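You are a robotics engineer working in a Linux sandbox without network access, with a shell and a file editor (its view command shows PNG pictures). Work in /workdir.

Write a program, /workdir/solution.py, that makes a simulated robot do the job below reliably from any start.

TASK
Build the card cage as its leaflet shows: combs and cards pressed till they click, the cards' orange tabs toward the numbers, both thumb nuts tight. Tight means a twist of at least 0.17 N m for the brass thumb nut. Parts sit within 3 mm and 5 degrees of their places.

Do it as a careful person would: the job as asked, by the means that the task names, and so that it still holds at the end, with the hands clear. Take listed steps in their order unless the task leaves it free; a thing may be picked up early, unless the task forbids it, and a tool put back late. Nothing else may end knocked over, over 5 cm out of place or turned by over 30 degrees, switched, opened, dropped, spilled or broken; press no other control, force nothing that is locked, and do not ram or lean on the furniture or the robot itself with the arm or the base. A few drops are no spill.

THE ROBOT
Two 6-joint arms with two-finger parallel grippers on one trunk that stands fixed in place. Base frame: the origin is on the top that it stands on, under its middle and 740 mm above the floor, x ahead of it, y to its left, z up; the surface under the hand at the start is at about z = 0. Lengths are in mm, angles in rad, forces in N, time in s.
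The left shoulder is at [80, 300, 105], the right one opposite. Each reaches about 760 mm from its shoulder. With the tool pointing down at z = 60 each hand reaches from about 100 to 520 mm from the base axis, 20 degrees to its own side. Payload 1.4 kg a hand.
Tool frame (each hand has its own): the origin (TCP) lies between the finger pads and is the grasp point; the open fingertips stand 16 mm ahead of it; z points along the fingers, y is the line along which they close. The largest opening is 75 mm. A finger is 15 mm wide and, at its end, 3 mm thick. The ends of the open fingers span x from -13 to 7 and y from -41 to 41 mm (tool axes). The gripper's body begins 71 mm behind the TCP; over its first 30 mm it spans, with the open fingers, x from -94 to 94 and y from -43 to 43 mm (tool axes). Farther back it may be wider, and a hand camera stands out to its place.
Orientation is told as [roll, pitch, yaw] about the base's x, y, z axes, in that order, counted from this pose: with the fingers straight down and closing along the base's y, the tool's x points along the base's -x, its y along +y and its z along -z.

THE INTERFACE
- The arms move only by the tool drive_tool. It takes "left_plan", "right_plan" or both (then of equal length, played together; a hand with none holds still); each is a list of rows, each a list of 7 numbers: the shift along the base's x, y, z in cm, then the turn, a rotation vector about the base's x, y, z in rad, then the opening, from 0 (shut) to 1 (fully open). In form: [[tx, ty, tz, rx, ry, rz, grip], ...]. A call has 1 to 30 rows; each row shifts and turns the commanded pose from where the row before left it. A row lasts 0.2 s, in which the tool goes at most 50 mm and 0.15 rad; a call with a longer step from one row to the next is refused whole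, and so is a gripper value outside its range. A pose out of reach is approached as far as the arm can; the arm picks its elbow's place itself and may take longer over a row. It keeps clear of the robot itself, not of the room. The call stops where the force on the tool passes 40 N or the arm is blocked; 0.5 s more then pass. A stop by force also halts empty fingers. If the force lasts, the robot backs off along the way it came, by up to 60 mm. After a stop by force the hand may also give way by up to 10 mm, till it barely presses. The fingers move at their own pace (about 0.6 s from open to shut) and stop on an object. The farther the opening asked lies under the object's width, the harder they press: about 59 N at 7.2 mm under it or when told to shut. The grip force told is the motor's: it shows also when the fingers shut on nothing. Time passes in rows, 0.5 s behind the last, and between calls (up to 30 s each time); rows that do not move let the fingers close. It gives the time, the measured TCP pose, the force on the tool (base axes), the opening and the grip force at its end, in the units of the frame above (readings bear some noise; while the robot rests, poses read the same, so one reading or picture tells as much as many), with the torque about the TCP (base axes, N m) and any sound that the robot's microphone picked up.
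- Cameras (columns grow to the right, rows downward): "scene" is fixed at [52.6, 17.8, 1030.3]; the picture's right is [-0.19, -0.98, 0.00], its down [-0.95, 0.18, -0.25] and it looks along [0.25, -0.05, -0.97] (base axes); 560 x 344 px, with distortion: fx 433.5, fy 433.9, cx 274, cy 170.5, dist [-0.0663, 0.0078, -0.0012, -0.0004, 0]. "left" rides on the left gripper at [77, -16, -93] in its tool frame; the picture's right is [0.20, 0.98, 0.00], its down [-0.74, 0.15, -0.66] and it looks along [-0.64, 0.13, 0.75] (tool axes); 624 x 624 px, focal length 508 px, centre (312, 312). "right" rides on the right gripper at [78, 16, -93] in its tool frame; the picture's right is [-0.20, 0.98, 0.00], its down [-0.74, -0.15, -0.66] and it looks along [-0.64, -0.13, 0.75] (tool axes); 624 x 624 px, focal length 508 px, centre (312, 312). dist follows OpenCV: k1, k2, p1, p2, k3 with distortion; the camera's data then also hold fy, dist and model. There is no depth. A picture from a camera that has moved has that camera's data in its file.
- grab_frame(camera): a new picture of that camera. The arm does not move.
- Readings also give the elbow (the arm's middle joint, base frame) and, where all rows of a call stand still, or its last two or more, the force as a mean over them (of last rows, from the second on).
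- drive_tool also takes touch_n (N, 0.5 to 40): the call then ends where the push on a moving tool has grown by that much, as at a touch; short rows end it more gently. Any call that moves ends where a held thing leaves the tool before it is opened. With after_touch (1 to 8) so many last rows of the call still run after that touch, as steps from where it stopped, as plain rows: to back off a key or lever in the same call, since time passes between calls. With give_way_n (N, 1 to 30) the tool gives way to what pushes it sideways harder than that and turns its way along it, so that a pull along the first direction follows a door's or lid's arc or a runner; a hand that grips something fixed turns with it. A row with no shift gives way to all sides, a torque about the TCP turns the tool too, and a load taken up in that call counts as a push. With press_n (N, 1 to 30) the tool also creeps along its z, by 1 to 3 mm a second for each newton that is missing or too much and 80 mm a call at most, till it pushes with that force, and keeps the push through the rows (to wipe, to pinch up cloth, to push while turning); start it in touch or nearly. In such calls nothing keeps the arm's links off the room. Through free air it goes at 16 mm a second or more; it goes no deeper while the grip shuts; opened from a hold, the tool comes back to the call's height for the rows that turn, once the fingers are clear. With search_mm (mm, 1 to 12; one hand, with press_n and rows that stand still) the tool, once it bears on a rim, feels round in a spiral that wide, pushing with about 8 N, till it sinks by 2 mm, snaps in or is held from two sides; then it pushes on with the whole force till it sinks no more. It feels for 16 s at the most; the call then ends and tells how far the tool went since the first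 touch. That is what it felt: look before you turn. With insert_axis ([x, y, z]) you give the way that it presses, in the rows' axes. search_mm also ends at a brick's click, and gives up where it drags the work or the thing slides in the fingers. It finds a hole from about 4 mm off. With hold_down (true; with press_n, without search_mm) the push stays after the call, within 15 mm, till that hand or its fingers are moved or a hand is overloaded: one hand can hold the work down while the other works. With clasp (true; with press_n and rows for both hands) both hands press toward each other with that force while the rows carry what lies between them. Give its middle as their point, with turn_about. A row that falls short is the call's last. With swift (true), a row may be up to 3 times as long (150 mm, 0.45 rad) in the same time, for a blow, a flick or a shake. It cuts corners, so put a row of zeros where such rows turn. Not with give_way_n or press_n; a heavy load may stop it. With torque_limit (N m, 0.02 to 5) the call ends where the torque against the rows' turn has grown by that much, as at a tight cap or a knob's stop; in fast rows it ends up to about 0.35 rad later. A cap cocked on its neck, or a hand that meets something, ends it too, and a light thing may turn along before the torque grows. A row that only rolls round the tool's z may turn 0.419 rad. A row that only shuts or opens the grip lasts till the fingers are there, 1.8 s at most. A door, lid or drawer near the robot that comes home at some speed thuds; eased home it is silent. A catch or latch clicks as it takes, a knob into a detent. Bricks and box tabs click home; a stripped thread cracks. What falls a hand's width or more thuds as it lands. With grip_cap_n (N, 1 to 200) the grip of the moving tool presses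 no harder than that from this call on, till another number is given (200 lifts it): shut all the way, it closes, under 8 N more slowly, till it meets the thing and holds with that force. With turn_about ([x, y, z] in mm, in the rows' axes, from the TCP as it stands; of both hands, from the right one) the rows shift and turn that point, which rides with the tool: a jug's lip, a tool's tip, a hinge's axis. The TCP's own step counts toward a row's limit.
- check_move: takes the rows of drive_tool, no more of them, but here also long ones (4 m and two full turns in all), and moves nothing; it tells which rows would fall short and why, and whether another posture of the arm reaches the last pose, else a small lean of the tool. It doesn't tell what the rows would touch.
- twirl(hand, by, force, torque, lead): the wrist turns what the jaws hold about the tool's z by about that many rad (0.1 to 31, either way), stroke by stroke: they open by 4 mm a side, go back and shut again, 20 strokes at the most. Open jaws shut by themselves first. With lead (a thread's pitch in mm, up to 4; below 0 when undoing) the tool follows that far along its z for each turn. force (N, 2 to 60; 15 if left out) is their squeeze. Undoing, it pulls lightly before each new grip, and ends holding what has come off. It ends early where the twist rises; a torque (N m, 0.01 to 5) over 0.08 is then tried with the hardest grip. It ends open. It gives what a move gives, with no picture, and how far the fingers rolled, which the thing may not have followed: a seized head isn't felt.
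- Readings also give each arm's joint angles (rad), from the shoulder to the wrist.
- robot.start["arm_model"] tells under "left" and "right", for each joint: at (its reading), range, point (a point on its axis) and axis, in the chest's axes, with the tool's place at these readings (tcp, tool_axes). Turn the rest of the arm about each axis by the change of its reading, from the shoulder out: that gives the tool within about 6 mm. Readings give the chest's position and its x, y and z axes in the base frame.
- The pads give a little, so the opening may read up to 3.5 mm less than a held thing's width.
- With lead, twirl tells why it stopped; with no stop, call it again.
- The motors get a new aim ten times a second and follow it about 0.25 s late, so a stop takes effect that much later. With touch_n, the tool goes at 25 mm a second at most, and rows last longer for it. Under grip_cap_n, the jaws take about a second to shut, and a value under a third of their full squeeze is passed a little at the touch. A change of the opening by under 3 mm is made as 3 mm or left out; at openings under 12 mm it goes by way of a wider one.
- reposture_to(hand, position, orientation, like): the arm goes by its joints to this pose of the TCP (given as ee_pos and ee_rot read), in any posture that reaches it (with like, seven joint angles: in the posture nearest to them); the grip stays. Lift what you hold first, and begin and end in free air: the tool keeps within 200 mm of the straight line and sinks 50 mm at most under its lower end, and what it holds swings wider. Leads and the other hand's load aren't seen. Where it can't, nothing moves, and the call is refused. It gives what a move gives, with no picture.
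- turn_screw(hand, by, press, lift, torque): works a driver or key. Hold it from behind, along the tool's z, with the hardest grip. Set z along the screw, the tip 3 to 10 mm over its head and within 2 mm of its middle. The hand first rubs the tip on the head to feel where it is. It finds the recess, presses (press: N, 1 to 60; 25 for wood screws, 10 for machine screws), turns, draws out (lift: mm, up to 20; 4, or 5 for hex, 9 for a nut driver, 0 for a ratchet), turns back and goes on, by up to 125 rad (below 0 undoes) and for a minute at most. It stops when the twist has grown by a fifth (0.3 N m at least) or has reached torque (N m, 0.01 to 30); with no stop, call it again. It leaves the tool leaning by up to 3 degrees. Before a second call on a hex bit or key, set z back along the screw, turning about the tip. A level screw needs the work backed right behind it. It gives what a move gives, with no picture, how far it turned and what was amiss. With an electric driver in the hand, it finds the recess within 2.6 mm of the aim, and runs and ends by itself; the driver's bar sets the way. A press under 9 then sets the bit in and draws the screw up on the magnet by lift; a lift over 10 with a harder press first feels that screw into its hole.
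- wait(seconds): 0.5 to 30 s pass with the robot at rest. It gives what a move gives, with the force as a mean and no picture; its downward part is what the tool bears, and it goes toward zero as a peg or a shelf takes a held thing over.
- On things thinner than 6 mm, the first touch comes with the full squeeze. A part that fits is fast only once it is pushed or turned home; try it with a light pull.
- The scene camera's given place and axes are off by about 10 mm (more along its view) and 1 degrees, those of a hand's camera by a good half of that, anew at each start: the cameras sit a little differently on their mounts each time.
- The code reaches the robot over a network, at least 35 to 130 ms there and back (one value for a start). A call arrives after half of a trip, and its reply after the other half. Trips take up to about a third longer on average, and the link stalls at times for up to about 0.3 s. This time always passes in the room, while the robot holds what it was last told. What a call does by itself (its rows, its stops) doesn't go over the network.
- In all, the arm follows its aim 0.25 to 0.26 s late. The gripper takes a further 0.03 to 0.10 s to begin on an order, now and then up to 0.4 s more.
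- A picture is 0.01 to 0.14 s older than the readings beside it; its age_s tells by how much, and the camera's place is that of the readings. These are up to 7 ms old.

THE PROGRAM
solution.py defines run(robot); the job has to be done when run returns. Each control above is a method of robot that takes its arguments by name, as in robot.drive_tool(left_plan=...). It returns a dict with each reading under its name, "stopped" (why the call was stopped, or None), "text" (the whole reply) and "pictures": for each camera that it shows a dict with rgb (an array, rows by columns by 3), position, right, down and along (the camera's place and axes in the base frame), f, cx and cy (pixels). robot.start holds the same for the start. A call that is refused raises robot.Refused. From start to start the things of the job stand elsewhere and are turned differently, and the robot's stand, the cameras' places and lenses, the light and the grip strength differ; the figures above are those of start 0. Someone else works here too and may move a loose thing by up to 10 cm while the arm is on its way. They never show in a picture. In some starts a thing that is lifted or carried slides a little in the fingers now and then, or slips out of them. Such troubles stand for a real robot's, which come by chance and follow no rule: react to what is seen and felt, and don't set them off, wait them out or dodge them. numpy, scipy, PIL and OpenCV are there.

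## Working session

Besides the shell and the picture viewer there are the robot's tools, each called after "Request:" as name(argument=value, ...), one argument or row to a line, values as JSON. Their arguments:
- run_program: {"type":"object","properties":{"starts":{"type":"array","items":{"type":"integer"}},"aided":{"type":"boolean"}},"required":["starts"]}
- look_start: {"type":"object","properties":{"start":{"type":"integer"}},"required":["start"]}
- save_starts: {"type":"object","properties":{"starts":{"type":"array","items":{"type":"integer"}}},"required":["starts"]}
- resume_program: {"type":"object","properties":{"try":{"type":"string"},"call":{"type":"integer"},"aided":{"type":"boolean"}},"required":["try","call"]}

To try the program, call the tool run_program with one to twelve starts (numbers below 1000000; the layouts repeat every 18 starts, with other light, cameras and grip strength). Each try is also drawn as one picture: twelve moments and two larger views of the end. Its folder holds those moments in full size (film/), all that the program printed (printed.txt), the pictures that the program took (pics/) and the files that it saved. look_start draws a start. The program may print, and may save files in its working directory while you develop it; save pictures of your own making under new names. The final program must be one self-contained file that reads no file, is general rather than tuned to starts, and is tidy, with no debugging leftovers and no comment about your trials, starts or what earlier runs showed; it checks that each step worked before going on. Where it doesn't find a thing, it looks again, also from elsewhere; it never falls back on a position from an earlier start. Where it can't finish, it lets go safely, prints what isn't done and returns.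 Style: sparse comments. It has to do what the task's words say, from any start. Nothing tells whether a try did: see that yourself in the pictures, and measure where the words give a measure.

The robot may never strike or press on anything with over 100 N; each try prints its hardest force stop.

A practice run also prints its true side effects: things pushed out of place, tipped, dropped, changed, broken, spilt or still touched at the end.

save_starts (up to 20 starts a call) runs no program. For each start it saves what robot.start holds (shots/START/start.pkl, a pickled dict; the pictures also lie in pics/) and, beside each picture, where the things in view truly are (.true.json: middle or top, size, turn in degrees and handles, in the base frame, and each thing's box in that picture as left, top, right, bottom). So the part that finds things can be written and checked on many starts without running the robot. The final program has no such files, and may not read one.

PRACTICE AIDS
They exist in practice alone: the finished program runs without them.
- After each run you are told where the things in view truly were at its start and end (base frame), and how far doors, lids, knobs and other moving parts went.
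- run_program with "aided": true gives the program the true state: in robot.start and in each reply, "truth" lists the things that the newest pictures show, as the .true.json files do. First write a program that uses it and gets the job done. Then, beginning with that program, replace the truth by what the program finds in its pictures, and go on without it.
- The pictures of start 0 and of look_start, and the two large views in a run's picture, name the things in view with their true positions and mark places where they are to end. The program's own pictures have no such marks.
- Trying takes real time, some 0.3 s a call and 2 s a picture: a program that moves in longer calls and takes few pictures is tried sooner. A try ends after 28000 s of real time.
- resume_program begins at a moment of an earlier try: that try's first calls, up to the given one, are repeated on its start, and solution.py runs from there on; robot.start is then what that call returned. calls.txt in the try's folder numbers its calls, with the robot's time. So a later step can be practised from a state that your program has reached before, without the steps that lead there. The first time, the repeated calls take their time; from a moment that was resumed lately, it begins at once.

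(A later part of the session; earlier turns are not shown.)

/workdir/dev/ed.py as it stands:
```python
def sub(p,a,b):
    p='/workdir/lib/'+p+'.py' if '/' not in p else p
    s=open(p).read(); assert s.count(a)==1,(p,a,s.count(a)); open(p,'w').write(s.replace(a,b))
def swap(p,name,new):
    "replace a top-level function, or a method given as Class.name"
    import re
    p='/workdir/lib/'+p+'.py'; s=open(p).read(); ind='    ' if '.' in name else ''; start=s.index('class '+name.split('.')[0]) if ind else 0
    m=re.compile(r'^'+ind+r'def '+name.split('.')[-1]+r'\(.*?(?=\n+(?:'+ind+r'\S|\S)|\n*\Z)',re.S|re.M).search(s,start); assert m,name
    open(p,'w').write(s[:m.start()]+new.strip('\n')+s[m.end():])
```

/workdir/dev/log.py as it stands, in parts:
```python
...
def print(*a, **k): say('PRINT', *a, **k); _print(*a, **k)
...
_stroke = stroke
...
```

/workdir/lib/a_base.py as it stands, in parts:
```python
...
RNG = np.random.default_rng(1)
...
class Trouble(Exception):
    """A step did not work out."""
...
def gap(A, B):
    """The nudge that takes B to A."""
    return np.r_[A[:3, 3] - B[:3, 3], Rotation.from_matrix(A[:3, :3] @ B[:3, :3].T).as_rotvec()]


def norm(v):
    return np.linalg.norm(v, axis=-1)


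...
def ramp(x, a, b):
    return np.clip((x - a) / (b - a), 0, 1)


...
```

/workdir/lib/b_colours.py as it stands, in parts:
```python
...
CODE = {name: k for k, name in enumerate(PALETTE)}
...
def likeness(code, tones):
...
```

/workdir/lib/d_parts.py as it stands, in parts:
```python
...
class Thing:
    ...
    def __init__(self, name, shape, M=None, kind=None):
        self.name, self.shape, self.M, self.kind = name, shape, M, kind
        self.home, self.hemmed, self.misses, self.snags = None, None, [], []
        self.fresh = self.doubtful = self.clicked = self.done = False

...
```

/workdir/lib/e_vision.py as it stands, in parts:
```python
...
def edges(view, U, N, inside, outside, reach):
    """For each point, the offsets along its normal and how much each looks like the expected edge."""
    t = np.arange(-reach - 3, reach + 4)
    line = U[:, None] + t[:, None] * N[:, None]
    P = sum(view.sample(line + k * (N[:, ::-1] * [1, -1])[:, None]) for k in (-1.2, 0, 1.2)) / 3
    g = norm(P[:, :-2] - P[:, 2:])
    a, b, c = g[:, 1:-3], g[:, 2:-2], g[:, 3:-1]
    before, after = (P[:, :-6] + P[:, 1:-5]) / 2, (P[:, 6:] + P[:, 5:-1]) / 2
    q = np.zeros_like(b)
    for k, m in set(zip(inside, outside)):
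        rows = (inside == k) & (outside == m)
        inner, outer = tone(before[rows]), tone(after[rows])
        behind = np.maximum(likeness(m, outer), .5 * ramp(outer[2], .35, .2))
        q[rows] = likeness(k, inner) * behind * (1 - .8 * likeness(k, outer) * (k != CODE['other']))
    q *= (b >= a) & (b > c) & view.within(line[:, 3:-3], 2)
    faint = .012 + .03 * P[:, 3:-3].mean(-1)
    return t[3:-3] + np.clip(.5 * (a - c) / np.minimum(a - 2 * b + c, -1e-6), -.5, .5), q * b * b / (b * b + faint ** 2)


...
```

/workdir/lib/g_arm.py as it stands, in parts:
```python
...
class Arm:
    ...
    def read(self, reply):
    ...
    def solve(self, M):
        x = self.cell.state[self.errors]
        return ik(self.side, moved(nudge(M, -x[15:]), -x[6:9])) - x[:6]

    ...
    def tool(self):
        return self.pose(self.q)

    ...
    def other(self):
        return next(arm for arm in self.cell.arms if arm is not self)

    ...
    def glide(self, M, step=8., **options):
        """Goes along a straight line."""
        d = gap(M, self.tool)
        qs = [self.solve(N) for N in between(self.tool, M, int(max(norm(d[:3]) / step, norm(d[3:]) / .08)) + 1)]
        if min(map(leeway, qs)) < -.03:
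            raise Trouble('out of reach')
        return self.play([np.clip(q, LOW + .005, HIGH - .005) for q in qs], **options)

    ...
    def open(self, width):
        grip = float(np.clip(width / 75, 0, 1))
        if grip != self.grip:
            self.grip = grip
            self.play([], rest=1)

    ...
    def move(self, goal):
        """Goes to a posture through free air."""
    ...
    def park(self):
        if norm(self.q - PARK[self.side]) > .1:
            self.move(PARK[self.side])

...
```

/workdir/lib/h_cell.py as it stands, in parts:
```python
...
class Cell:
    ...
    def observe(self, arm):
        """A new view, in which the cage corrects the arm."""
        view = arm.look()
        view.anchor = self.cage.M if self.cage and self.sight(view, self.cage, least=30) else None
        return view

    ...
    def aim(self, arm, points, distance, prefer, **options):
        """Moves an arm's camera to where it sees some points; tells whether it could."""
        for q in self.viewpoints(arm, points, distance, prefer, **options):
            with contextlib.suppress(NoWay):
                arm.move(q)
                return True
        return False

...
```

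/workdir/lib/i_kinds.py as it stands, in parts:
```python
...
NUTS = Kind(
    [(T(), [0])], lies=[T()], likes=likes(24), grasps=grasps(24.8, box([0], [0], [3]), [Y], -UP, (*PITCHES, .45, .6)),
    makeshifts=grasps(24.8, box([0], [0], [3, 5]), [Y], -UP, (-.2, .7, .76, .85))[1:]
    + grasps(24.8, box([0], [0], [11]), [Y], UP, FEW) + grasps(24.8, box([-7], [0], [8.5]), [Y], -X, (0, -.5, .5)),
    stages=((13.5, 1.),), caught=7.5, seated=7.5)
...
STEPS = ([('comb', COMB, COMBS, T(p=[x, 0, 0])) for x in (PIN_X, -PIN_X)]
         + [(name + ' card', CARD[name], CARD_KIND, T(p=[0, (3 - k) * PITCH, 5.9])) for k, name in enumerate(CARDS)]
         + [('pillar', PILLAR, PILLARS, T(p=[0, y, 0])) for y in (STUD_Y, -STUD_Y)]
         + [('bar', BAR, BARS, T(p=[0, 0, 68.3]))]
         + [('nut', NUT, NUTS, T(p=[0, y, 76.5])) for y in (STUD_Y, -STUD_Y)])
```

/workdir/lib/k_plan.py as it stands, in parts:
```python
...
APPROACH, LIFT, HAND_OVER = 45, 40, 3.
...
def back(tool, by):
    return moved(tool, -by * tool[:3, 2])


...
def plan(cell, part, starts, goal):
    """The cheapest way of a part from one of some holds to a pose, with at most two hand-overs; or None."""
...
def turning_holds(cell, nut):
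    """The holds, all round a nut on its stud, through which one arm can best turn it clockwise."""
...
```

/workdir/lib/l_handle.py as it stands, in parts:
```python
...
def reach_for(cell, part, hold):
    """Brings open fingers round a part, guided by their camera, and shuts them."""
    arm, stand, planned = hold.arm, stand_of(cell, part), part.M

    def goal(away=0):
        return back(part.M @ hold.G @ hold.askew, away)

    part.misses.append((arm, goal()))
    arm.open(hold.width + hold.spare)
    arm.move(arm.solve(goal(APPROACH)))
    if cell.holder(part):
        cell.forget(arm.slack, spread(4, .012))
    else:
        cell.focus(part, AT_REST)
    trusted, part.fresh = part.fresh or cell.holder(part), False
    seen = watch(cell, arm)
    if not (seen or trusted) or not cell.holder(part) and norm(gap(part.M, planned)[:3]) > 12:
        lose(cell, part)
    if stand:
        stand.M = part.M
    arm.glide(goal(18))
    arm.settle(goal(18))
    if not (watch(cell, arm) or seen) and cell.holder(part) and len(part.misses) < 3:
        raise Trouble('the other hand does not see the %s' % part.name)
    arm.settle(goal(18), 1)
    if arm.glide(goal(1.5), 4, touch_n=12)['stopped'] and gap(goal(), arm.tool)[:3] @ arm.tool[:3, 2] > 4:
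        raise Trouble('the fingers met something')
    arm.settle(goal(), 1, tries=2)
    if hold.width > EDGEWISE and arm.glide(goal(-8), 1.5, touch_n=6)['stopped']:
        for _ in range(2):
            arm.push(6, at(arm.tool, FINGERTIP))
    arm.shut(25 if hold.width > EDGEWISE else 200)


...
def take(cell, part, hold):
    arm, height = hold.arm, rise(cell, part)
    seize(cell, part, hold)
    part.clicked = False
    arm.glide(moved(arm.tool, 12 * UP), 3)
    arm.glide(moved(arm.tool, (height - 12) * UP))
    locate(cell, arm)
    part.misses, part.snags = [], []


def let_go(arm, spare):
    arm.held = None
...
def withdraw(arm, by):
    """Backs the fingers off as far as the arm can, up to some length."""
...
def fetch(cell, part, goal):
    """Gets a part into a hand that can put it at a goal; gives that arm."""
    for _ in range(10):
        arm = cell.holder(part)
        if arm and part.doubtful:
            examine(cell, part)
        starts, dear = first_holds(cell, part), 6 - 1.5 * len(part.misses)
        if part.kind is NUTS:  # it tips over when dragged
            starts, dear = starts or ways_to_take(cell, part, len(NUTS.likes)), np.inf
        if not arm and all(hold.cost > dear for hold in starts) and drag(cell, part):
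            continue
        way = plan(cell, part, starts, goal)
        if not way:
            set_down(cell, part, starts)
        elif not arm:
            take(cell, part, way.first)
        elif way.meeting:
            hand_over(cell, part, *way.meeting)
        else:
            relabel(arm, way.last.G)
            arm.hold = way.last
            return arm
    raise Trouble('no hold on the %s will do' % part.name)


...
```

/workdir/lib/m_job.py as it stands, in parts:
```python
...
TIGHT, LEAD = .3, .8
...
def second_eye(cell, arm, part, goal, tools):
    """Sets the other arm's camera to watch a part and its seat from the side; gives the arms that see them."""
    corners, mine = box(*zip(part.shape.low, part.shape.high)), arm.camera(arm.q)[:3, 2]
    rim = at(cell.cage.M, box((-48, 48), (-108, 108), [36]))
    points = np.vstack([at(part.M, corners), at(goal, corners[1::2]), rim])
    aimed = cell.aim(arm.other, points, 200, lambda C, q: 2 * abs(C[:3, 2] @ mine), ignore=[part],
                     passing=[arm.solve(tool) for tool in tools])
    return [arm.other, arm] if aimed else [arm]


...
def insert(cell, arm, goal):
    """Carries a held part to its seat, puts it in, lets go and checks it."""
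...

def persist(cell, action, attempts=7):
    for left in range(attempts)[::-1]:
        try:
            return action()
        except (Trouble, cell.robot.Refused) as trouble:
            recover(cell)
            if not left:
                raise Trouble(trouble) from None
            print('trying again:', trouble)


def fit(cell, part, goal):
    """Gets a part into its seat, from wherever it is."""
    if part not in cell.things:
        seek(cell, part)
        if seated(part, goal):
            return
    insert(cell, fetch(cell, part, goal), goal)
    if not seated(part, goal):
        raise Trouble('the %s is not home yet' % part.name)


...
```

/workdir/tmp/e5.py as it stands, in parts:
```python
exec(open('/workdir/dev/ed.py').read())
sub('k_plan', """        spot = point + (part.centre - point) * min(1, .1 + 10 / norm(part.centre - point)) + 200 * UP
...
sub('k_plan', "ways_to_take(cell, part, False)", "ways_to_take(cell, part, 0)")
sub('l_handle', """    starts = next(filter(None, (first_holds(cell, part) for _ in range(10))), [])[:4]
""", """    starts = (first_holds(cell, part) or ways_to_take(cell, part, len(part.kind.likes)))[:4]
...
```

View /workdir/runs/051_start101/film.png

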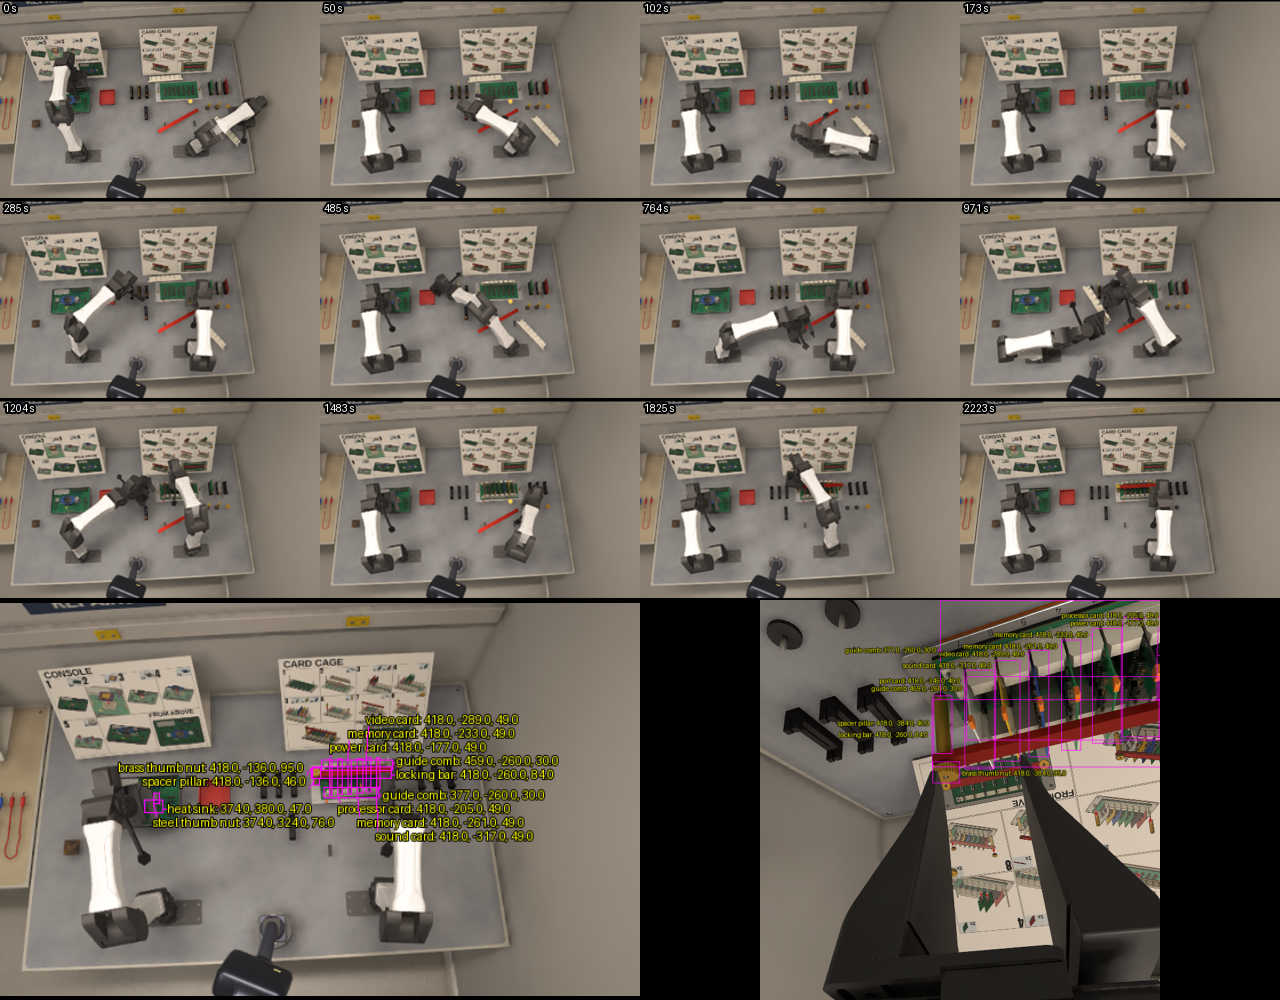

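```bash
cd /workdir && cat > dev/rt.py <<'EOF'
# after the job: twist each nut again up to 0.2 Nm and log whether it gives
_do_step2 = do_step
def do_step(cell, parts, k):
    global TIGHT
    _do_step2(cell, parts, k)
    if k == len(STEPS) - 1:
        for nut in [p for p in parts if p.kind is NUTS]:
            try:
                holds = turning_holds(cell, nut); arm = holds[0].arm; arm.hold = holds[0]
                arm.other.park(); arm.open(holds[0].width + 12); arm.move(arm.solve(back(nut.M @ holds[0].G, APPROACH)))
                cell.observe(arm); arm.glide(back(nut.M @ holds[0].G, 18)); cell.observe(arm)
                def yaw(): return [t['yaw'] for t in cell.truth or [] if 'brass' in t['name'] and norm(np.array(t['centre']) - nut.centre) < 50]
                a = yaw(); TIGHT = .2; t0 = arm.torque[2]
                r = _stroke(arm, nut, holds, True); cell.observe(arm); TIGHT = .3
                print('RETWIST at 0.2 Nm: stopped', r, 'yaw before/after', a, yaw())
                withdraw(arm, APPROACH)
            except Trouble as e: print('RETWIST trouble', e)
EOF
LIMIT=3600 ./mk dev/log.py dev/rt.py
```

```text
(no output)
```

Request:
run_program(
  starts=[118,123,86,88,93,91,95,99],
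  aided=true,
)

```text
start 118: the program ran to its end; ended at 1902 s after 1054 calls; force stops 0; side effects: none; picture: runs/052_start118/film.png
truly, at the start (base frame, mm): spacer pillar middle [303.0, -320.0, 38.0], turned -90.0 degrees; spacer pillar middle [303.0, -375.0, 38.0], turned -90.0 degrees; locking bar middle [218.0, -152.0, 13.0], turned -90.0 degrees; guide comb middle [339.0, -167.0, 18.0], turned -94.0 degrees; guide comb middle [278.0, -155.0, 18.0], turned -101.0 degrees; power card middle [418.0, -441.0, 37.0], turned -90.0 degrees; processor card middle [418.0, 29.0, 37.0], turned -90.0 degrees; memory card middle [418.0, -351.0, 37.0], turned -90.0 degrees; video card middle [288.0, 39.0, 37.0], turned -90.0 degrees; port card middle [418.0, -396.0, 37.0], turned -90.0 degrees; brass thumb nut middle [234.0, -360.0, 7.0], turned 48.0 degrees; brass thumb nut middle [121.0, -239.0, 7.0], turned -49.0 degrees; scrap tray middle [398.0, 265.0, 11.0], turned -90.0 degrees; steel thumb nut middle [374.0, 424.0, 76.0], turned -90.0 degrees; cooling fan middle [374.0, 480.0, 62.0], turned -90.0 degrees; heat sink middle [374.0, 480.0, 47.0], turned -90.0 degrees
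truly, at the end (base frame, mm): spacer pillar middle [418.0, -36.0, 46.0], turned -37.0 degrees; spacer pillar middle [418.0, -285.0, 46.0], turned -78.0 degrees; locking bar middle [417.0, -160.0, 84.0], turned -90.0 degrees; guide comb middle [377.0, -160.0, 30.0], turned -90.0 degrees; guide comb middle [459.0, -160.0, 30.0], turned -90.0 degrees; power card middle [418.0, -77.0, 49.0], turned -90.0 degrees; memory card middle [418.0, -161.0, 49.0], turned -90.0 degrees; video card middle [418.0, -189.0, 49.0], turned -90.0 degrees; sound card middle [418.0, -217.0, 49.0], turned -90.0 degrees; port card middle [418.0, -245.0, 49.0], turned -90.0 degrees; brass thumb nut middle [418.0, -284.0, 95.0], turned 70.0 degrees; brass thumb nut middle [418.0, -36.0, 95.0], turned 27.0 degrees; steel thumb nut middle [374.0, 424.0, 76.0], turned -90.0 degrees; cooling fan middle [374.0, 480.0, 62.0], turned -90.0 degrees; scrap tray middle [398.0, 265.0, 11.0], turned -90.0 degrees; heat sink middle [374.0, 480.0, 47.0], turned -90.0 degrees
trying again: the green card is not home yet
trying again: stopped on the way: stopped in row 7 (right hand): the held thing left the tool; the commanded pose is now the measured one
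solution.py:2407: RuntimeWarning: invalid value encountered in arccos
  share, N = _refine(shape, M, *a, **k); say('    refine', name_of(shape), at(N, shape.middle).round(), 'tilt %.0f share %.2f' % (np.degrees(np.arccos(N[2, 2])), share)); return share, N
trying again: the nut is not where it was
RETWIST at 0.2 Nm: stopped True yaw before/after [28.0] [27.0]
RETWIST at 0.2 Nm: stopped True yaw before/after [70.0] [70.0]

start 123: the program ran to its end; ended at 1755 s after 1156 calls; force stops 0; side effects: none; picture: runs/052_start123/film.png
truly, at the start (base frame, mm): spacer pillar middle [303.0, -220.0, 38.0], turned -90.0 degrees; spacer pillar middle [303.0, -275.0, 38.0], turned -90.0 degrees; locking bar middle [237.0, -51.0, 10.0], turned -88.0 degrees; guide comb middle [500.0, -124.0, 6.0], turned -90.0 degrees; guide comb middle [127.0, 12.0, 6.0], turned 94.0 degrees; power card middle [418.0, -341.0, 37.0], turned -90.0 degrees; processor card middle [418.0, 129.0, 37.0], turned -90.0 degrees; memory card middle [418.0, 219.0, 37.0], turned -90.0 degrees; memory card middle [418.0, -251.0, 37.0], turned -90.0 degrees; sound card middle [418.0, 174.0, 37.0], turned -90.0 degrees; port card middle [418.0, -296.0, 37.0], turned -90.0 degrees; brass thumb nut middle [508.0, -384.0, 7.0], turned 60.0 degrees; brass thumb nut middle [341.0, -81.0, 7.0], turned 151.0 degrees; scrap tray middle [398.0, 365.0, 11.0], turned -90.0 degrees; steel thumb nut middle [374.0, 524.0, 76.0], turned -90.0 degrees; cooling fan middle [374.0, 580.0, 62.0], turned -90.0 degrees
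truly, at the end (base frame, mm): spacer pillar middle [418.0, 64.0, 46.0], turned -31.0 degrees; spacer pillar middle [418.0, -184.0, 46.0], turned -49.0 degrees; locking bar middle [418.0, -60.0, 84.0], turned -90.0 degrees; guide comb middle [377.0, -60.0, 30.0], turned -90.0 degrees; guide comb middle [459.0, -60.0, 30.0], turned 90.0 degrees; power card middle [418.0, 23.0, 49.0], turned -90.0 degrees; processor card middle [418.0, -4.0, 49.0], turned -90.0 degrees; sound card middle [418.0, -117.0, 49.0], turned -90.0 degrees; port card middle [418.0, -145.0, 49.0], turned -90.0 degrees; brass thumb nut middle [418.0, -184.0, 95.0], turned -161.0 degrees; brass thumb nut middle [418.0, 64.0, 95.0], turned 112.0 degrees; scrap tray middle [398.0, 365.0, 11.0], turned -90.0 degrees; steel thumb nut middle [374.0, 524.0, 76.0], turned -90.0 degrees; cooling fan middle [374.0, 580.0, 62.0], turned -90.0 degrees; heat sink middle [374.0, 580.0, 47.0], turned -90.0 degrees; new processor middle [374.0, 580.0, 24.0], turned -90.0 degrees
trying again: the blue card is not home yet
trying again: the yellow card is not home yet
RETWIST at 0.2 Nm: stopped True yaw before/after [112.0] [112.0]
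RETWIST at 0.2 Nm: stopped True yaw before/after [-161.0] [-161.0]

start 86: the program ran to its end; ended at 1729 s after 976 calls; force stops 0; side effects: none; picture: runs/052_start86/film.png
truly, at the start (base frame, mm): spacer pillar middle [303.0, -420.0, 38.0], turned -90.0 degrees; spacer pillar middle [303.0, -475.0, 38.0], turned -90.0 degrees; locking bar middle [176.0, -267.0, 9.0], turned -109.0 degrees; guide comb middle [311.0, -238.0, 18.0], turned -82.0 degrees; guide comb middle [138.0, -497.0, 6.0], turned 145.0 degrees; power card middle [418.0, -541.0, 37.0], turned -90.0 degrees; processor card middle [418.0, -71.0, 37.0], turned -90.0 degrees; memory card middle [418.0, 19.0, 37.0], turned -90.0 degrees; memory card middle [418.0, -451.0, 37.0], turned -90.0 degrees; video card middle [288.0, -61.0, 37.0], turned -90.0 degrees; sound card middle [418.0, -26.0, 37.0], turned -90.0 degrees; port card middle [418.0, -496.0, 37.0], turned -90.0 degrees; brass thumb nut middle [503.0, -273.0, 7.0], turned -92.0 degrees; brass thumb nut middle [493.0, -330.0, 7.0], turned -81.0 degrees; steel thumb nut middle [374.0, 324.0, 76.0], turned -90.0 degrees; cooling fan middle [374.0, 380.0, 62.0], turned -90.0 degrees
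truly, at the end (base frame, mm): spacer pillar middle [418.0, -136.0, 46.0], turned -46.0 degrees; spacer pillar middle [418.0, -384.0, 46.0], turned -61.0 degrees; locking bar middle [417.0, -260.0, 84.0], turned 90.0 degrees; guide comb middle [377.0, -260.0, 30.0], turned -90.0 degrees; guide comb middle [459.0, -260.0, 30.0], turned -90.0 degrees; power card middle [418.0, -177.0, 49.0], turned -90.0 degrees; processor card middle [418.0, -205.0, 49.0], turned -90.0 degrees; memory card middle [418.0, -233.0, 49.0], turned -90.0 degrees; memory card middle [418.0, -261.0, 49.0], turned -90.0 degrees; video card middle [418.0, -289.0, 49.0], turned -90.0 degrees; sound card middle [418.0, -317.0, 49.0], turned -90.0 degrees; port card middle [418.0, -345.0, 49.0], turned -90.0 degrees; brass thumb nut middle [418.0, -136.0, 95.0], turned -23.0 degrees; brass thumb nut middle [418.0, -384.0, 95.0], turned -34.0 degrees; steel thumb nut middle [374.0, 324.0, 76.0], turned -90.0 degrees; cooling fan middle [374.0, 380.0, 62.0], turned -90.0 degrees
RETWIST at 0.2 Nm: stopped True yaw before/after [-22.0] [-23.0]
RETWIST at 0.2 Nm: stopped True yaw before/after [-34.0] [-34.0]

start 88: the program ran to its end; ended at 1784 s after 1107 calls; force stops 0; side effects: none; picture: runs/052_start88/film.png
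truly, at the start (base frame, mm): spacer pillar middle [303.0, -220.0, 38.0], turned -90.0 degrees; spacer pillar middle [303.0, -275.0, 38.0], turned -90.0 degrees; locking bar middle [221.0, -66.0, 13.0], turned -88.0 degrees; guide comb middle [319.0, -49.0, 18.0], turned -89.0 degrees; guide comb middle [265.0, 2.0, 18.0], turned -94.0 degrees; power card middle [418.0, -341.0, 37.0], turned -90.0 degrees; processor card middle [418.0, 129.0, 37.0], turned -90.0 degrees; memory card middle [418.0, 219.0, 37.0], turned -90.0 degrees; memory card middle [418.0, -251.0, 37.0], turned -90.0 degrees; video card middle [288.0, 139.0, 37.0], turned -90.0 degrees; sound card middle [418.0, 174.0, 37.0], turned -90.0 degrees; port card middle [418.0, -296.0, 37.0], turned -90.0 degrees; brass thumb nut middle [172.0, -111.0, 7.0], turned -124.0 degrees; brass thumb nut middle [555.0, -268.0, 7.0], turned -12.0 degrees; scrap tray middle [398.0, 365.0, 11.0], turned -90.0 degrees; open console middle [388.0, 580.0, 42.0], turned -90.0 degrees
truly, at the end (base frame, mm): spacer pillar middle [418.0, 63.0, 46.0], turned -36.0 degrees; spacer pillar middle [418.0, -184.0, 46.0], turned -49.0 degrees; locking bar middle [417.0, -60.0, 84.0], turned -90.0 degrees; guide comb middle [377.0, -60.0, 30.0], turned -90.0 degrees; guide comb middle [459.0, -60.0, 30.0], turned -90.0 degrees; power card middle [418.0, 23.0, 49.0], turned -90.0 degrees; processor card middle [418.0, -4.0, 49.0], turned -90.0 degrees; memory card middle [418.0, -33.0, 49.0], turned -90.0 degrees; memory card middle [418.0, -61.0, 49.0], turned -90.0 degrees; video card middle [418.0, -89.0, 49.0], turned -90.0 degrees; sound card middle [418.0, -117.0, 49.0], turned -90.0 degrees; port card middle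 [418.0, -145.0, 49.0], turned -90.0 degrees; brass thumb nut middle [418.0, 64.0, 95.0], turned -63.0 degrees; brass thumb nut middle [418.0, -184.0, 95.0], turned -5.0 degrees; scrap tray middle [398.0, 365.0, 11.0], turned -90.0 degrees; open console middle [388.0, 580.0, 42.0], turned -90.0 degrees
trying again: the yellow card is not home yet
RETWIST at 0.2 Nm: stopped True yaw before/after [-5.0] [-5.0]
RETWIST at 0.2 Nm: stopped True yaw before/after [-63.0] [-63.0]

start 93: the program ran to its end; ended at 1272 s after 716 calls; force stops 2, the hardest at 52 N; side effects: none; picture: runs/052_start93/film.png
truly, at the start (base frame, mm): spacer pillar middle [203.0, -220.0, 38.0], turned -90.0 degrees; spacer pillar middle [203.0, -275.0, 38.0], turned -90.0 degrees; locking bar middle [96.0, -16.0, 12.0], turned -79.0 degrees; guide comb middle [395.0, 163.0, 6.0], turned 93.0 degrees; guide comb middle [155.0, -57.0, 18.0], turned -90.0 degrees; power card middle [318.0, -341.0, 37.0], turned -90.0 degrees; processor card middle [318.0, 129.0, 37.0], turned -90.0 degrees; memory card middle [318.0, 219.0, 37.0], turned -90.0 degrees; memory card middle [318.0, -251.0, 37.0], turned -90.0 degrees; video card middle [188.0, 139.0, 37.0], turned -90.0 degrees; sound card middle [318.0, 174.0, 37.0], turned -90.0 degrees; port card middle [318.0, -296.0, 37.0], turned -90.0 degrees; brass thumb nut middle [411.0, -350.0, 7.0], turned -140.0 degrees; scrap tray middle [298.0, 365.0, 11.0], turned -90.0 degrees; steel thumb nut middle [274.0, 524.0, 76.0], turned -90.0 degrees; leaflet middle [527.0, -60.0, 133.0], turned -90.0 degrees
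truly, at the end (base frame, mm): spacer pillar middle [318.0, -184.0, 46.0], turned -66.0 degrees; spacer pillar middle [318.0, 64.0, 46.0], turned -59.0 degrees; locking bar middle [318.0, -60.0, 85.0], turned -90.0 degrees; guide comb middle [277.0, -60.0, 30.0], turned 90.0 degrees; guide comb middle [359.0, -60.0, 30.0], turned -90.0 degrees; power card middle [318.0, 23.0, 49.0], turned -90.0 degrees; processor card middle [318.0, -5.0, 49.0], turned -90.0 degrees; memory card middle [318.0, -32.0, 49.0], turned -90.0 degrees; memory card middle [318.0, -61.0, 49.0], turned -90.0 degrees; video card middle [318.0, -89.0, 49.0], turned -90.0 degrees; sound card middle [317.0, -116.0, 50.0], turned -90.0 degrees; port card middle [318.0, -144.0, 49.0], turned -90.0 degrees; brass thumb nut middle [411.0, -350.0, 7.0], turned -140.0 degrees; brass thumb nut middle [186.0, -103.0, 7.0], turned 75.0 degrees; scrap tray middle [298.0, 365.0, 11.0], turned -90.0 degrees; steel thumb nut middle [274.0, 524.0, 76.0], turned -90.0 degrees
trying again: the fingers met something
trying again: the nut is not to be seen in the hand
trying again: the nut is not to be seen in the hand
trying again: the nut is not to be seen in the hand
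trying again: the nut is not to be seen in the hand
trying again: the nut is not to be seen in the hand
Stopped: the nut is not to be seen in the hand. Not done: nut, nut.

start 91: the program ran to its end; ended at 1778 s after 1109 calls; force stops 0; side effects: none; picture: runs/052_start91/film.png
truly, at the start (base frame, mm): spacer pillar middle [303.0, -220.0, 38.0], turned -90.0 degrees; spacer pillar middle [303.0, -275.0, 38.0], turned -90.0 degrees; locking bar middle [188.0, -48.0, 8.0], turned -90.0 degrees; guide comb middle [322.0, -83.0, 6.0], turned 81.0 degrees; guide comb middle [241.0, -15.0, 18.0], turned -92.0 degrees; power card middle [418.0, -341.0, 37.0], turned -90.0 degrees; processor card middle [418.0, 129.0, 37.0], turned -90.0 degrees; memory card middle [418.0, 219.0, 37.0], turned -90.0 degrees; memory card middle [418.0, -251.0, 37.0], turned -90.0 degrees; video card middle [288.0, 139.0, 37.0], turned -90.0 degrees; sound card middle [418.0, 174.0, 37.0], turned -90.0 degrees; port card middle [418.0, -296.0, 37.0], turned -90.0 degrees; brass thumb nut middle [294.0, -333.0, 7.0], turned 126.0 degrees; brass thumb nut middle [204.0, -340.0, 7.0], turned 138.0 degrees; scrap tray middle [398.0, 365.0, 11.0], turned -90.0 degrees; steel thumb nut middle [374.0, 524.0, 76.0], turned -90.0 degrees
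truly, at the end (base frame, mm): spacer pillar middle [419.0, 64.0, 46.0], turned -29.0 degrees; spacer pillar middle [418.0, -184.0, 46.0], turned -97.0 degrees; locking bar middle [418.0, -60.0, 84.0], turned -90.0 degrees; guide comb middle [377.0, -60.0, 30.0], turned 90.0 degrees; guide comb middle [459.0, -60.0, 30.0], turned -90.0 degrees; power card middle [418.0, 23.0, 49.0], turned -90.0 degrees; processor card middle [418.0, -4.0, 49.0], turned -90.0 degrees; memory card middle [418.0, -32.0, 49.0], turned -90.0 degrees; memory card middle [418.0, -61.0, 49.0], turned -90.0 degrees; video card middle [418.0, -89.0, 49.0], turned -90.0 degrees; sound card middle [418.0, -117.0, 49.0], turned -90.0 degrees; port card middle [418.0, -145.0, 49.0], turned -90.0 degrees; brass thumb nut middle [418.0, 64.0, 95.0], turned -110.0 degrees; brass thumb nut middle [418.0, -184.0, 95.0], turned -80.0 degrees; scrap tray middle [398.0, 365.0, 11.0], turned -90.0 degrees; steel thumb nut middle [374.0, 524.0, 76.0], turned -90.0 degrees
trying again: the blue card is not home yet
trying again: stopped on the way: stopped in row 4 (left hand): the held thing left the tool; the commanded pose is now the measured one
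solution.py:2407: RuntimeWarning: invalid value encountered in arccos
  share, N = _refine(shape, M, *a, **k); say('    refine', name_of(shape), at(N, shape.middle).round(), 'tilt %.0f share %.2f' % (np.degrees(np.arccos(N[2, 2])), share)); return share, N
trying again: the yellow card is not home yet
RETWIST at 0.2 Nm: stopped True yaw before/after [-80.0] [-80.0]
RETWIST at 0.2 Nm: stopped True yaw before/after [-110.0] [-110.0]

start 95: the program ran to its end; ended at 1790 s after 1124 calls; force stops 0; side effects: none; picture: runs/052_start95/film.png
truly, at the start (base frame, mm): spacer pillar middle [303.0, -270.0, 38.0], turned -90.0 degrees; spacer pillar middle [303.0, -325.0, 38.0], turned -90.0 degrees; locking bar middle [197.0, -133.0, 12.0], turned -99.0 degrees; guide comb middle [325.0, 223.0, 6.0], turned -175.0 degrees; guide comb middle [260.0, -116.0, 18.0], turned -86.0 degrees; power card middle [418.0, -391.0, 37.0], turned -90.0 degrees; processor card middle [418.0, 79.0, 37.0], turned -90.0 degrees; memory card middle [418.0, 169.0, 37.0], turned -90.0 degrees; memory card middle [418.0, -301.0, 37.0], turned -90.0 degrees; video card middle [288.0, 89.0, 37.0], turned -90.0 degrees; sound card middle [418.0, 124.0, 37.0], turned -90.0 degrees; port card middle [418.0, -346.0, 37.0], turned -90.0 degrees; brass thumb nut middle [296.0, 38.0, 7.0], turned -67.0 degrees; brass thumb nut middle [340.0, -409.0, 7.0], turned -46.0 degrees; scrap tray middle [398.0, 315.0, 11.0], turned -90.0 degrees; cooling fan middle [374.0, 530.0, 62.0], turned -90.0 degrees
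truly, at the end (base frame, mm): spacer pillar middle [418.0, -234.0, 46.0], turned -116.0 degrees; spacer pillar middle [419.0, 14.0, 46.0], turned -99.0 degrees; locking bar middle [418.0, -110.0, 84.0], turned -90.0 degrees; guide comb middle [459.0, -110.0, 30.0], turned 90.0 degrees; guide comb middle [377.0, -110.0, 30.0], turned -90.0 degrees; power card middle [418.0, -27.0, 49.0], turned -90.0 degrees; processor card middle [418.0, -55.0, 49.0], turned -90.0 degrees; memory card middle [418.0, -82.0, 49.0], turned -90.0 degrees; memory card middle [418.0, -111.0, 49.0], turned -90.0 degrees; video card middle [418.0, -139.0, 49.0], turned -90.0 degrees; sound card middle [418.0, -167.0, 49.0], turned -90.0 degrees; port card middle [418.0, -195.0, 49.0], turned -90.0 degrees; brass thumb nut middle [418.0, 14.0, 95.0], turned -41.0 degrees; brass thumb nut middle [418.0, -234.0, 95.0], turned 22.0 degrees; scrap tray middle [398.0, 315.0, 11.0], turned -90.0 degrees; cooling fan middle [374.0, 530.0, 62.0], turned -90.0 degrees
trying again: stopped on the way: stopped in row 5 (left hand): the held thing left the tool; the commanded pose is now the measured one
trying again: the yellow card is not home yet
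RETWIST at 0.2 Nm: stopped True yaw before/after [-41.0] [-41.0]
RETWIST at 0.2 Nm: stopped True yaw before/after [23.0] [22.0]

start 99: the program ran to its end; ended at 2198 s after 1268 calls; force stops 0; side effects: none; picture: runs/052_start99/film.png
truly, at the start (base frame, mm): spacer pillar middle [303.0, -420.0, 38.0], turned -90.0 degrees; spacer pillar middle [303.0, -475.0, 38.0], turned -90.0 degrees; locking bar middle [182.0, -342.0, 4.0], turned -96.0 degrees; guide comb middle [344.0, -306.0, 18.0], turned -90.0 degrees; guide comb middle [284.0, -219.0, 6.0], turned 100.0 degrees; power card middle [418.0, -541.0, 37.0], turned -90.0 degrees; processor card middle [418.0, -71.0, 37.0], turned -90.0 degrees; memory card middle [418.0, 19.0, 37.0], turned -90.0 degrees; memory card middle [418.0, -451.0, 37.0], turned -90.0 degrees; video card middle [288.0, -61.0, 37.0], turned -90.0 degrees; sound card middle [418.0, -26.0, 37.0], turned -90.0 degrees; port card middle [418.0, -496.0, 37.0], turned -90.0 degrees; brass thumb nut middle [208.0, -515.0, 7.0], turned 57.0 degrees; steel thumb nut middle [374.0, 324.0, 76.0], turned -90.0 degrees; cooling fan middle [374.0, 380.0, 62.0], turned -90.0 degrees; heat sink middle [374.0, 380.0, 47.0], turned -90.0 degrees
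truly, at the end (base frame, mm): spacer pillar middle [418.0, -136.0, 46.0], turned -47.0 degrees; spacer pillar middle [418.0, -384.0, 46.0], turned -45.0 degrees; locking bar middle [418.0, -260.0, 84.0], turned -90.0 degrees; guide comb middle [377.0, -260.0, 30.0], turned 90.0 degrees; guide comb middle [459.0, -260.0, 30.0], turned 90.0 degrees; power card middle [418.0, -177.0, 49.0], turned -90.0 degrees; processor card middle [418.0, -205.0, 49.0], turned -90.0 degrees; memory card middle [418.0, -261.0, 49.0], turned -90.0 degrees; memory card middle [418.0, -233.0, 49.0], turned -90.0 degrees; video card middle [418.0, -289.0, 49.0], turned -90.0 degrees; sound card middle [418.0, -317.0, 49.0], turned -90.0 degrees; port card middle [418.0, -345.0, 49.0], turned -90.0 degrees; brass thumb nut middle [418.0, -136.0, 95.0], turned -159.0 degrees; brass thumb nut middle [418.0, -384.0, 95.0], turned -88.0 degrees; scrap tray middle [398.0, 167.0, 11.0], turned -92.0 degrees; leaflet middle [615.0, -228.0, 133.0], turned -86.0 degrees
trying again: stopped on the way: stopped in row 19 (right hand): the held thing left the tool; the commanded pose is now the measured one
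trying again: stopped on the way: stopped in row 4 (right hand): the held thing left the tool; the commanded pose is now the measured one
trying again: stopped on the way: stopped in row 4 (left hand): the held thing left the tool; the commanded pose is now the measured one
RETWIST at 0.2 Nm: stopped True yaw before/after [-159.0] [-159.0]
RETWIST at 0.2 Nm: stopped True yaw before/after [-88.0] [-88.0]
```

```bash
cd /workdir; f() { sed -n "$2p" runs/$1/dev.txt | grep -v "^    refine" | sed 's/stopped in row \([0-9]*\).*asked;[^]]*\]/touch \1/' | cut -c1-200; }; n=$(grep -n "CHECKPOINT 11" runs/052_start93/dev.txt | cut -d: -f1); f 052_start93 $n,$((n+95)); grep -n "passed\|force on the tool" runs/052_start93/dev.txt | grep -v "as was asked" | cut -c1-220
```

```text
CHECKPOINT 11 call 609 time 995.4
real time 1187 cpu 195
> fit [609] t=995 real=1198 nut [ 142. -403.    7.] 
> take [609] t=995 real=1202 nut [ 142. -403.    7.] r 8.0 G[11  3 20] z[-0.6 -0.2 -0.8] sp14 skew 0.16
> reach_for [610] t=1011 real=1209 nut [ 142. -403.    7.] r 8.0 G[11  3 20] z[-0.6 -0.2 -0.8] sp14 skew 0.16
  pic 195 [613] right nut 49/54 [ 0.2  3.4 -2.2 -0.4  0.1  0. ]  
   [614] right drive_tool ['stopped in row 4 (right hand): the force on the tool passed its limit at 40 N (the readings are from after the stop); the commanded pose is now the me'] [1.5 0.4 2.3]
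   [616] right drive_tool ['stopped in row 2 (right hand): the force on the tool passed its limit at 52 N (the readings are from after the stop); the commanded pose is now the me'] [-1.3 -0.1  0.4]
  pic 196 [619] right nut 47/54 [ 1.7  1.2 -1.  -0.1  0.1  0.1]  
   [624] right drive_tool ["touch 3 [ 0.2 -0.3  0.9]
< reach_for TROUBLE the fingers met something
< reach_for widths [75.0, 38.8] [ 143.1 -399.6    5.2]
      truth brass thumb nut [153.0, -396.0, 7.0] 12.0 0
< take TROUBLE the fingers met something
< take widths [75.0, 38.8] [ 143.1 -399.6    5.2]
      truth brass thumb nut [153.0, -396.0, 7.0] 12.0 0
< fit TROUBLE the fingers met something
> recover [624] t=1027 real=1219
PRINT trying again: the fingers met something
> fit [626] t=1030 real=1220 nut [ 143. -400.    5.] 
> take [626] t=1030 real=1282 nut [ 143. -400.    5.] r 9.7 G[ 4  8 22] z[-0.3 -0.5 -0.8] sp14 skew 0.08
> reach_for [626] t=1030 real=1282 nut [ 143. -400.    5.] r 9.7 G[ 4  8 22] z[-0.3 -0.5 -0.8] sp14 skew 0.08
  pic 197 [628] right nut 48/54 [ 1.9  0.5 -0.9 -0.1 -0.1 -0. ]  
  pic 198 [634] right nut 48/54 [-0.3  0.5 -0.  -0.  -0.1  0. ]  
< reach_for widths [75.0, 23.2] [ 144.5 -398.9    4.6]
      truth brass thumb nut [152.0, -396.0, 7.0] 15.0 4
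  pic 199 [642] right nut 31/37 [ 1.6  1.6  1.   0.4 -0.8  0.3]  
< take widths [75.0, 23.2] [ 148.3 -398.2   42.5]
      truth brass thumb nut [157.0, -396.0, 44.0] 15.0 5
> insert [642] t=1076 real=1306 right 
  pic 200 [644] right nut None  err [-2.6 -0.4 21.8  0.2 -0.1  0.2]
  pic 200 [644] right nut None  err [-2.6 -0.4 21.8  0.2 -0.1  0.2]
< insert TROUBLE the nut is not to be seen in the hand
< insert widths [75.0, 23.2] [311.2  62.5 116.5]
      truth brass thumb nut [315.0, 63.0, 117.0] 116.0 2
< fit TROUBLE the nut is not to be seen in the hand
> recover [644] t=1082 real=1316
PRINT trying again: the nut is not to be seen in the hand
> fit [644] t=1082 real=1316 nut [311.  63. 116.] 
> examine [644] t=1082 real=1316 nut [311.  63. 116.]
  HUNT nut views 201 204 patch 219.0 -160.0 306.0 -72.0 -> 0.00 [0. 0. 6.] tilt 0 truth {} cpu 2
  pic 205 [653] right nut 34/39 [-0.5 -0.2  0.1 -0.5  0.8 -0.1]  
> insert [653] t=1102 real=1343 right 
  pic 206 [656] right nut None  err [-2.  -1.3 23.4  0.3  0.3 -0.2]
  pic 206 [656] right nut None  err [-2.  -1.3 23.4  0.3  0.3 -0.2]
< insert TROUBLE the nut is not to be seen in the hand
< insert widths [75.0, 23.0] [311.9  61.6 118. ]
      truth brass thumb nut [316.0, 62.0, 119.0] 118.0 3
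< fit TROUBLE the nut is not to be seen in the hand
> recover [656] t=1115 real=1358
PRINT trying again: the nut is not to be seen in the hand
> fit [656] t=1115 real=1358 nut [312.  62. 118.] 
> examine [656] t=1115 real=1358 nut [312.  62. 118.]
  HUNT nut views 207 210 patch 218.0 -158.0 306.0 -70.0 -> 0.00 [0. 0. 6.] tilt 0 truth {} cpu 2
  pic 211 [665] right nut 35/39 [-0.8 -0.3  0.1 -0.7  1.2  0.1]  
> insert [665] t=1136 real=1386 right 
  pic 212 [668] right nut None  err [-3.8 -0.1 21.9  0.6  0.9 -0.5]
  pic 212 [668] right nut None  err [-3.8 -0.1 21.9  0.6  0.9 -0.5]
< insert TROUBLE the nut is not to be seen in the hand
< insert widths [75.0, 23.0] [310.2  62.8 116.6]
      truth brass thumb nut [314.0, 63.0, 117.0] 119.0 3
< fit TROUBLE the nut is not to be seen in the hand
> recover [668] t=1149 real=1399
PRINT trying again: the nut is not to be seen in the hand
> fit [668] t=1149 real=1399 nut [310.  63. 117.] 
> examine [668] t=1149 real=1399 nut [310.  63. 117.]
  HUNT nut views 213 216 patch 217.0 -159.0 304.0 -72.0 -> 0.00 [0. 0. 6.] tilt 0 truth {} cpu 2
  pic 217 [677] right nut 32/38 [ 0.2  0.  -0.2 -0.2  0.3  0.1]  
> insert [677] t=1170 real=1426 right 
585:   [614] right drive_tool ['stopped in row 4 (right hand): the force on the tool passed its limit at 40 N (the readings are from after the stop); the commanded pose is now the me'] [1.5 0.4 2.3]
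586:   [616] right drive_tool ['stopped in row 2 (right hand): the force on the tool passed its limit at 52 N (the readings are from after the stop); the commanded pose is now the me'] [-1.3 -0.1  0.4]
```

```bash
cd /workdir && timeout 200 python3 dev/pv.py 052_start93 4 380 195a 196a 197a 198a 200:300 205:300 203:200 204:200
```

```text
47 54; 48 54; 46 54; 47 54; 12 39; 33 39; 0 12; 4 31; 
```

View /workdir/tmp/a.png

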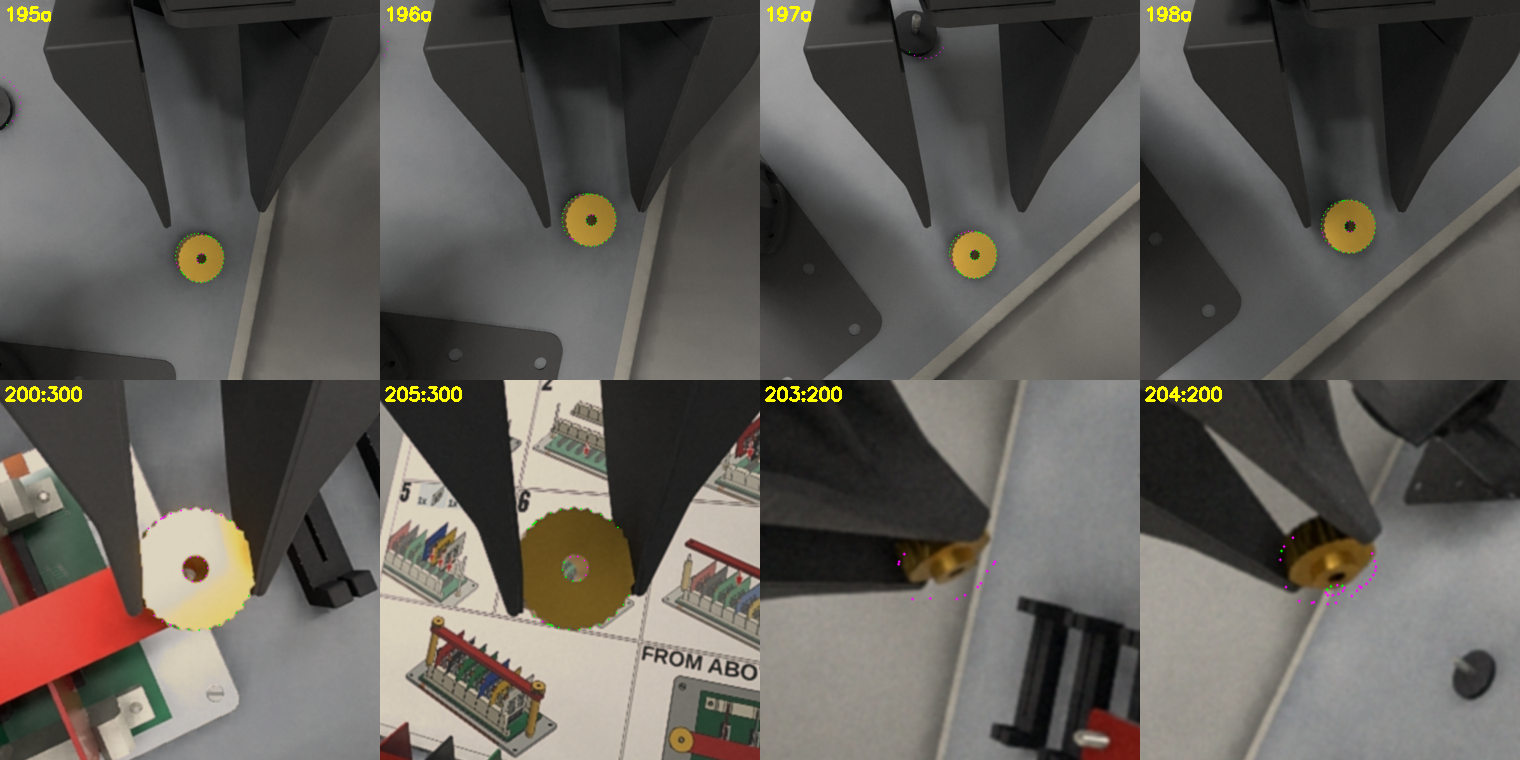

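```bash
cd /workdir && grep -n "sound card\|snap" runs/052_start93/dev.txt | cut -c1-120 | tail -12; grep -c "snap" runs/052_start*/dev.txt; grep -h -B12 "TROUBLE the arm comes" runs/05*/dev.txt | grep -v "^    refine" | cut -c1-200 | head -40; grep -c "would meet" runs/05*/dev.txt
```

```text
182:   [196] right drive_tool ['heard: snap'] [ 0.7  0.2 12.2]
216:   [234] right drive_tool ['heard: snap'] [ 0.  -0.2 12.3]
252:   [286] left drive_tool ['heard: snap'] [ 2.7 -1.5 20.6]
287:   [328] left drive_tool ['heard: snap'] [0.2 0.  8.8]
322:   [368] right drive_tool ['heard: snap'] [ 1.1  0.  22.5]
359:   [410] left drive_tool ['heard: snap'] [ 2.1 -1.3 20. ]
374:      truth sound card [318.0, 174.0, 37.0] -90.0 1
385:      truth sound card [319.0, 173.0, 75.0] -90.0 1
410:      truth sound card [317.0, -117.0, 54.0] -90.0 2
413:   [450] left drive_tool ['heard: snap'] [ 0.1 -0.2 19.1]
418:      truth sound card [317.0, -116.0, 50.0] -90.0 2
445:   [489] right drive_tool ['heard: snap'] [ 1.2 -0.3  7.9]
runs/052_start118/dev.txt:9
runs/052_start123/dev.txt:9
runs/052_start86/dev.txt:9
runs/052_start88/dev.txt:9
runs/052_start91/dev.txt:9
runs/052_start93/dev.txt:9
runs/052_start95/dev.txt:9
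runs/052_start99/dev.txt:9
runs/050_start62/dev.txt:0
runs/050_start64/dev.txt:0
runs/050_start66/dev.txt:0
runs/050_start67/dev.txt:0
runs/050_start70/dev.txt:0
runs/050_start71/dev.txt:0
runs/050_start75/dev.txt:0
runs/050_start78/dev.txt:0
runs/052_start118/dev.txt:0
runs/052_start123/dev.txt:0
runs/052_start86/dev.txt:0
runs/052_start88/dev.txt:0
runs/052_start91/dev.txt:0
runs/052_start93/dev.txt:0
runs/052_start95/dev.txt:0
runs/052_start99/dev.txt:0
```

```bash
cd /workdir && cat > tmp/e1.py <<'EOF'
exec(open('/workdir/dev/ed.py').read())
sub('e_vision', """        q[rows] = likeness(k, inner) * behind * (1 - .8 * likeness(k, outer) * (k != CODE['other']))
""", """        glint = .5 * ramp((before[rows] * view.white).max(-1), 235, 250) * (k == CODE['brass'])
        q[rows] = np.maximum(likeness(k, inner), glint) * behind * (1 - .8 * likeness(k, outer) * (k != CODE['other']))
""")
sub('d_parts', "self.home, self.hemmed, self.misses, self.snags = None, None, [], []", "self.home, self.hemmed, self.misses, self.snags, self.tries = None, None, [], [], 0")
sub('l_handle', """    part.misses, part.snags = [], []


def let_go""", """    part.misses, part.snags, part.tries = [], [], 0


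def let_go""")
sub('l_handle', """        way = plan(cell, part, starts, goal)
""", """        way = None if arm and part.tries > 2 else plan(cell, part, starts, goal)
""")
sub('l_handle', """    part.misses.append((arm, goal()))
""", """    def advance(away, step):
        stopped = arm.glide(goal(away), step, touch_n=12)['stopped']
        if stopped and gap(goal(away), arm.tool)[:3] @ arm.tool[:3, 2] > 2.5:
            raise Trouble('the hand met something')

    part.misses.append((arm, goal()))
""")
sub('l_handle', """    arm.glide(goal(18))
""", """    advance(18, 5)
""")
sub('l_handle', """    if arm.glide(goal(1.5), 4, touch_n=12)['stopped'] and gap(goal(), arm.tool)[:3] @ arm.tool[:3, 2] > 4:
        raise Trouble('the fingers met something')
""", """    advance(1.5, 4)
""")
sub('m_job', """    aimed = cell.aim(arm.other, points, 200, lambda C, q: 2 * abs(C[:3, 2] @ mine), ignore=[part],
                     passing=[arm.solve(tool) for tool in tools])
""", """    aimed = cell.aim(arm.other, points, 200, lambda C, q: 2 * abs(C[:3, 2] @ mine) + 2 * part.tries * RNG.random(),
                     ignore=[part], passing=[arm.solve(tool) for tool in tools])
""")
sub('m_job', """    insert(cell, fetch(cell, part, goal), goal)
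""", """    arm = fetch(cell, part, goal)
    try:
        insert(cell, arm, goal)
    finally:
        part.tries += 1
""")
sub('m_job', "def persist(cell, action, attempts=7):", "def persist(cell, action, attempts=10):")
EOF
python3 tmp/e1.py; ./mk; timeout 200 python3 dev/pv.py 052_start93 4 380 200:300 206:300;  timeout 200 python3 dev/pv.py 050_start75 4 380 234:300 236:300 238:300 240:300; timeout 200 python3 dev/pv.py 050_start78 4 380 265:200 267:200 266:300 
```

```text
30 39; 19 39; 8 40; 0 38; 3 38; 1 18; 1 16; 33 33; 
```

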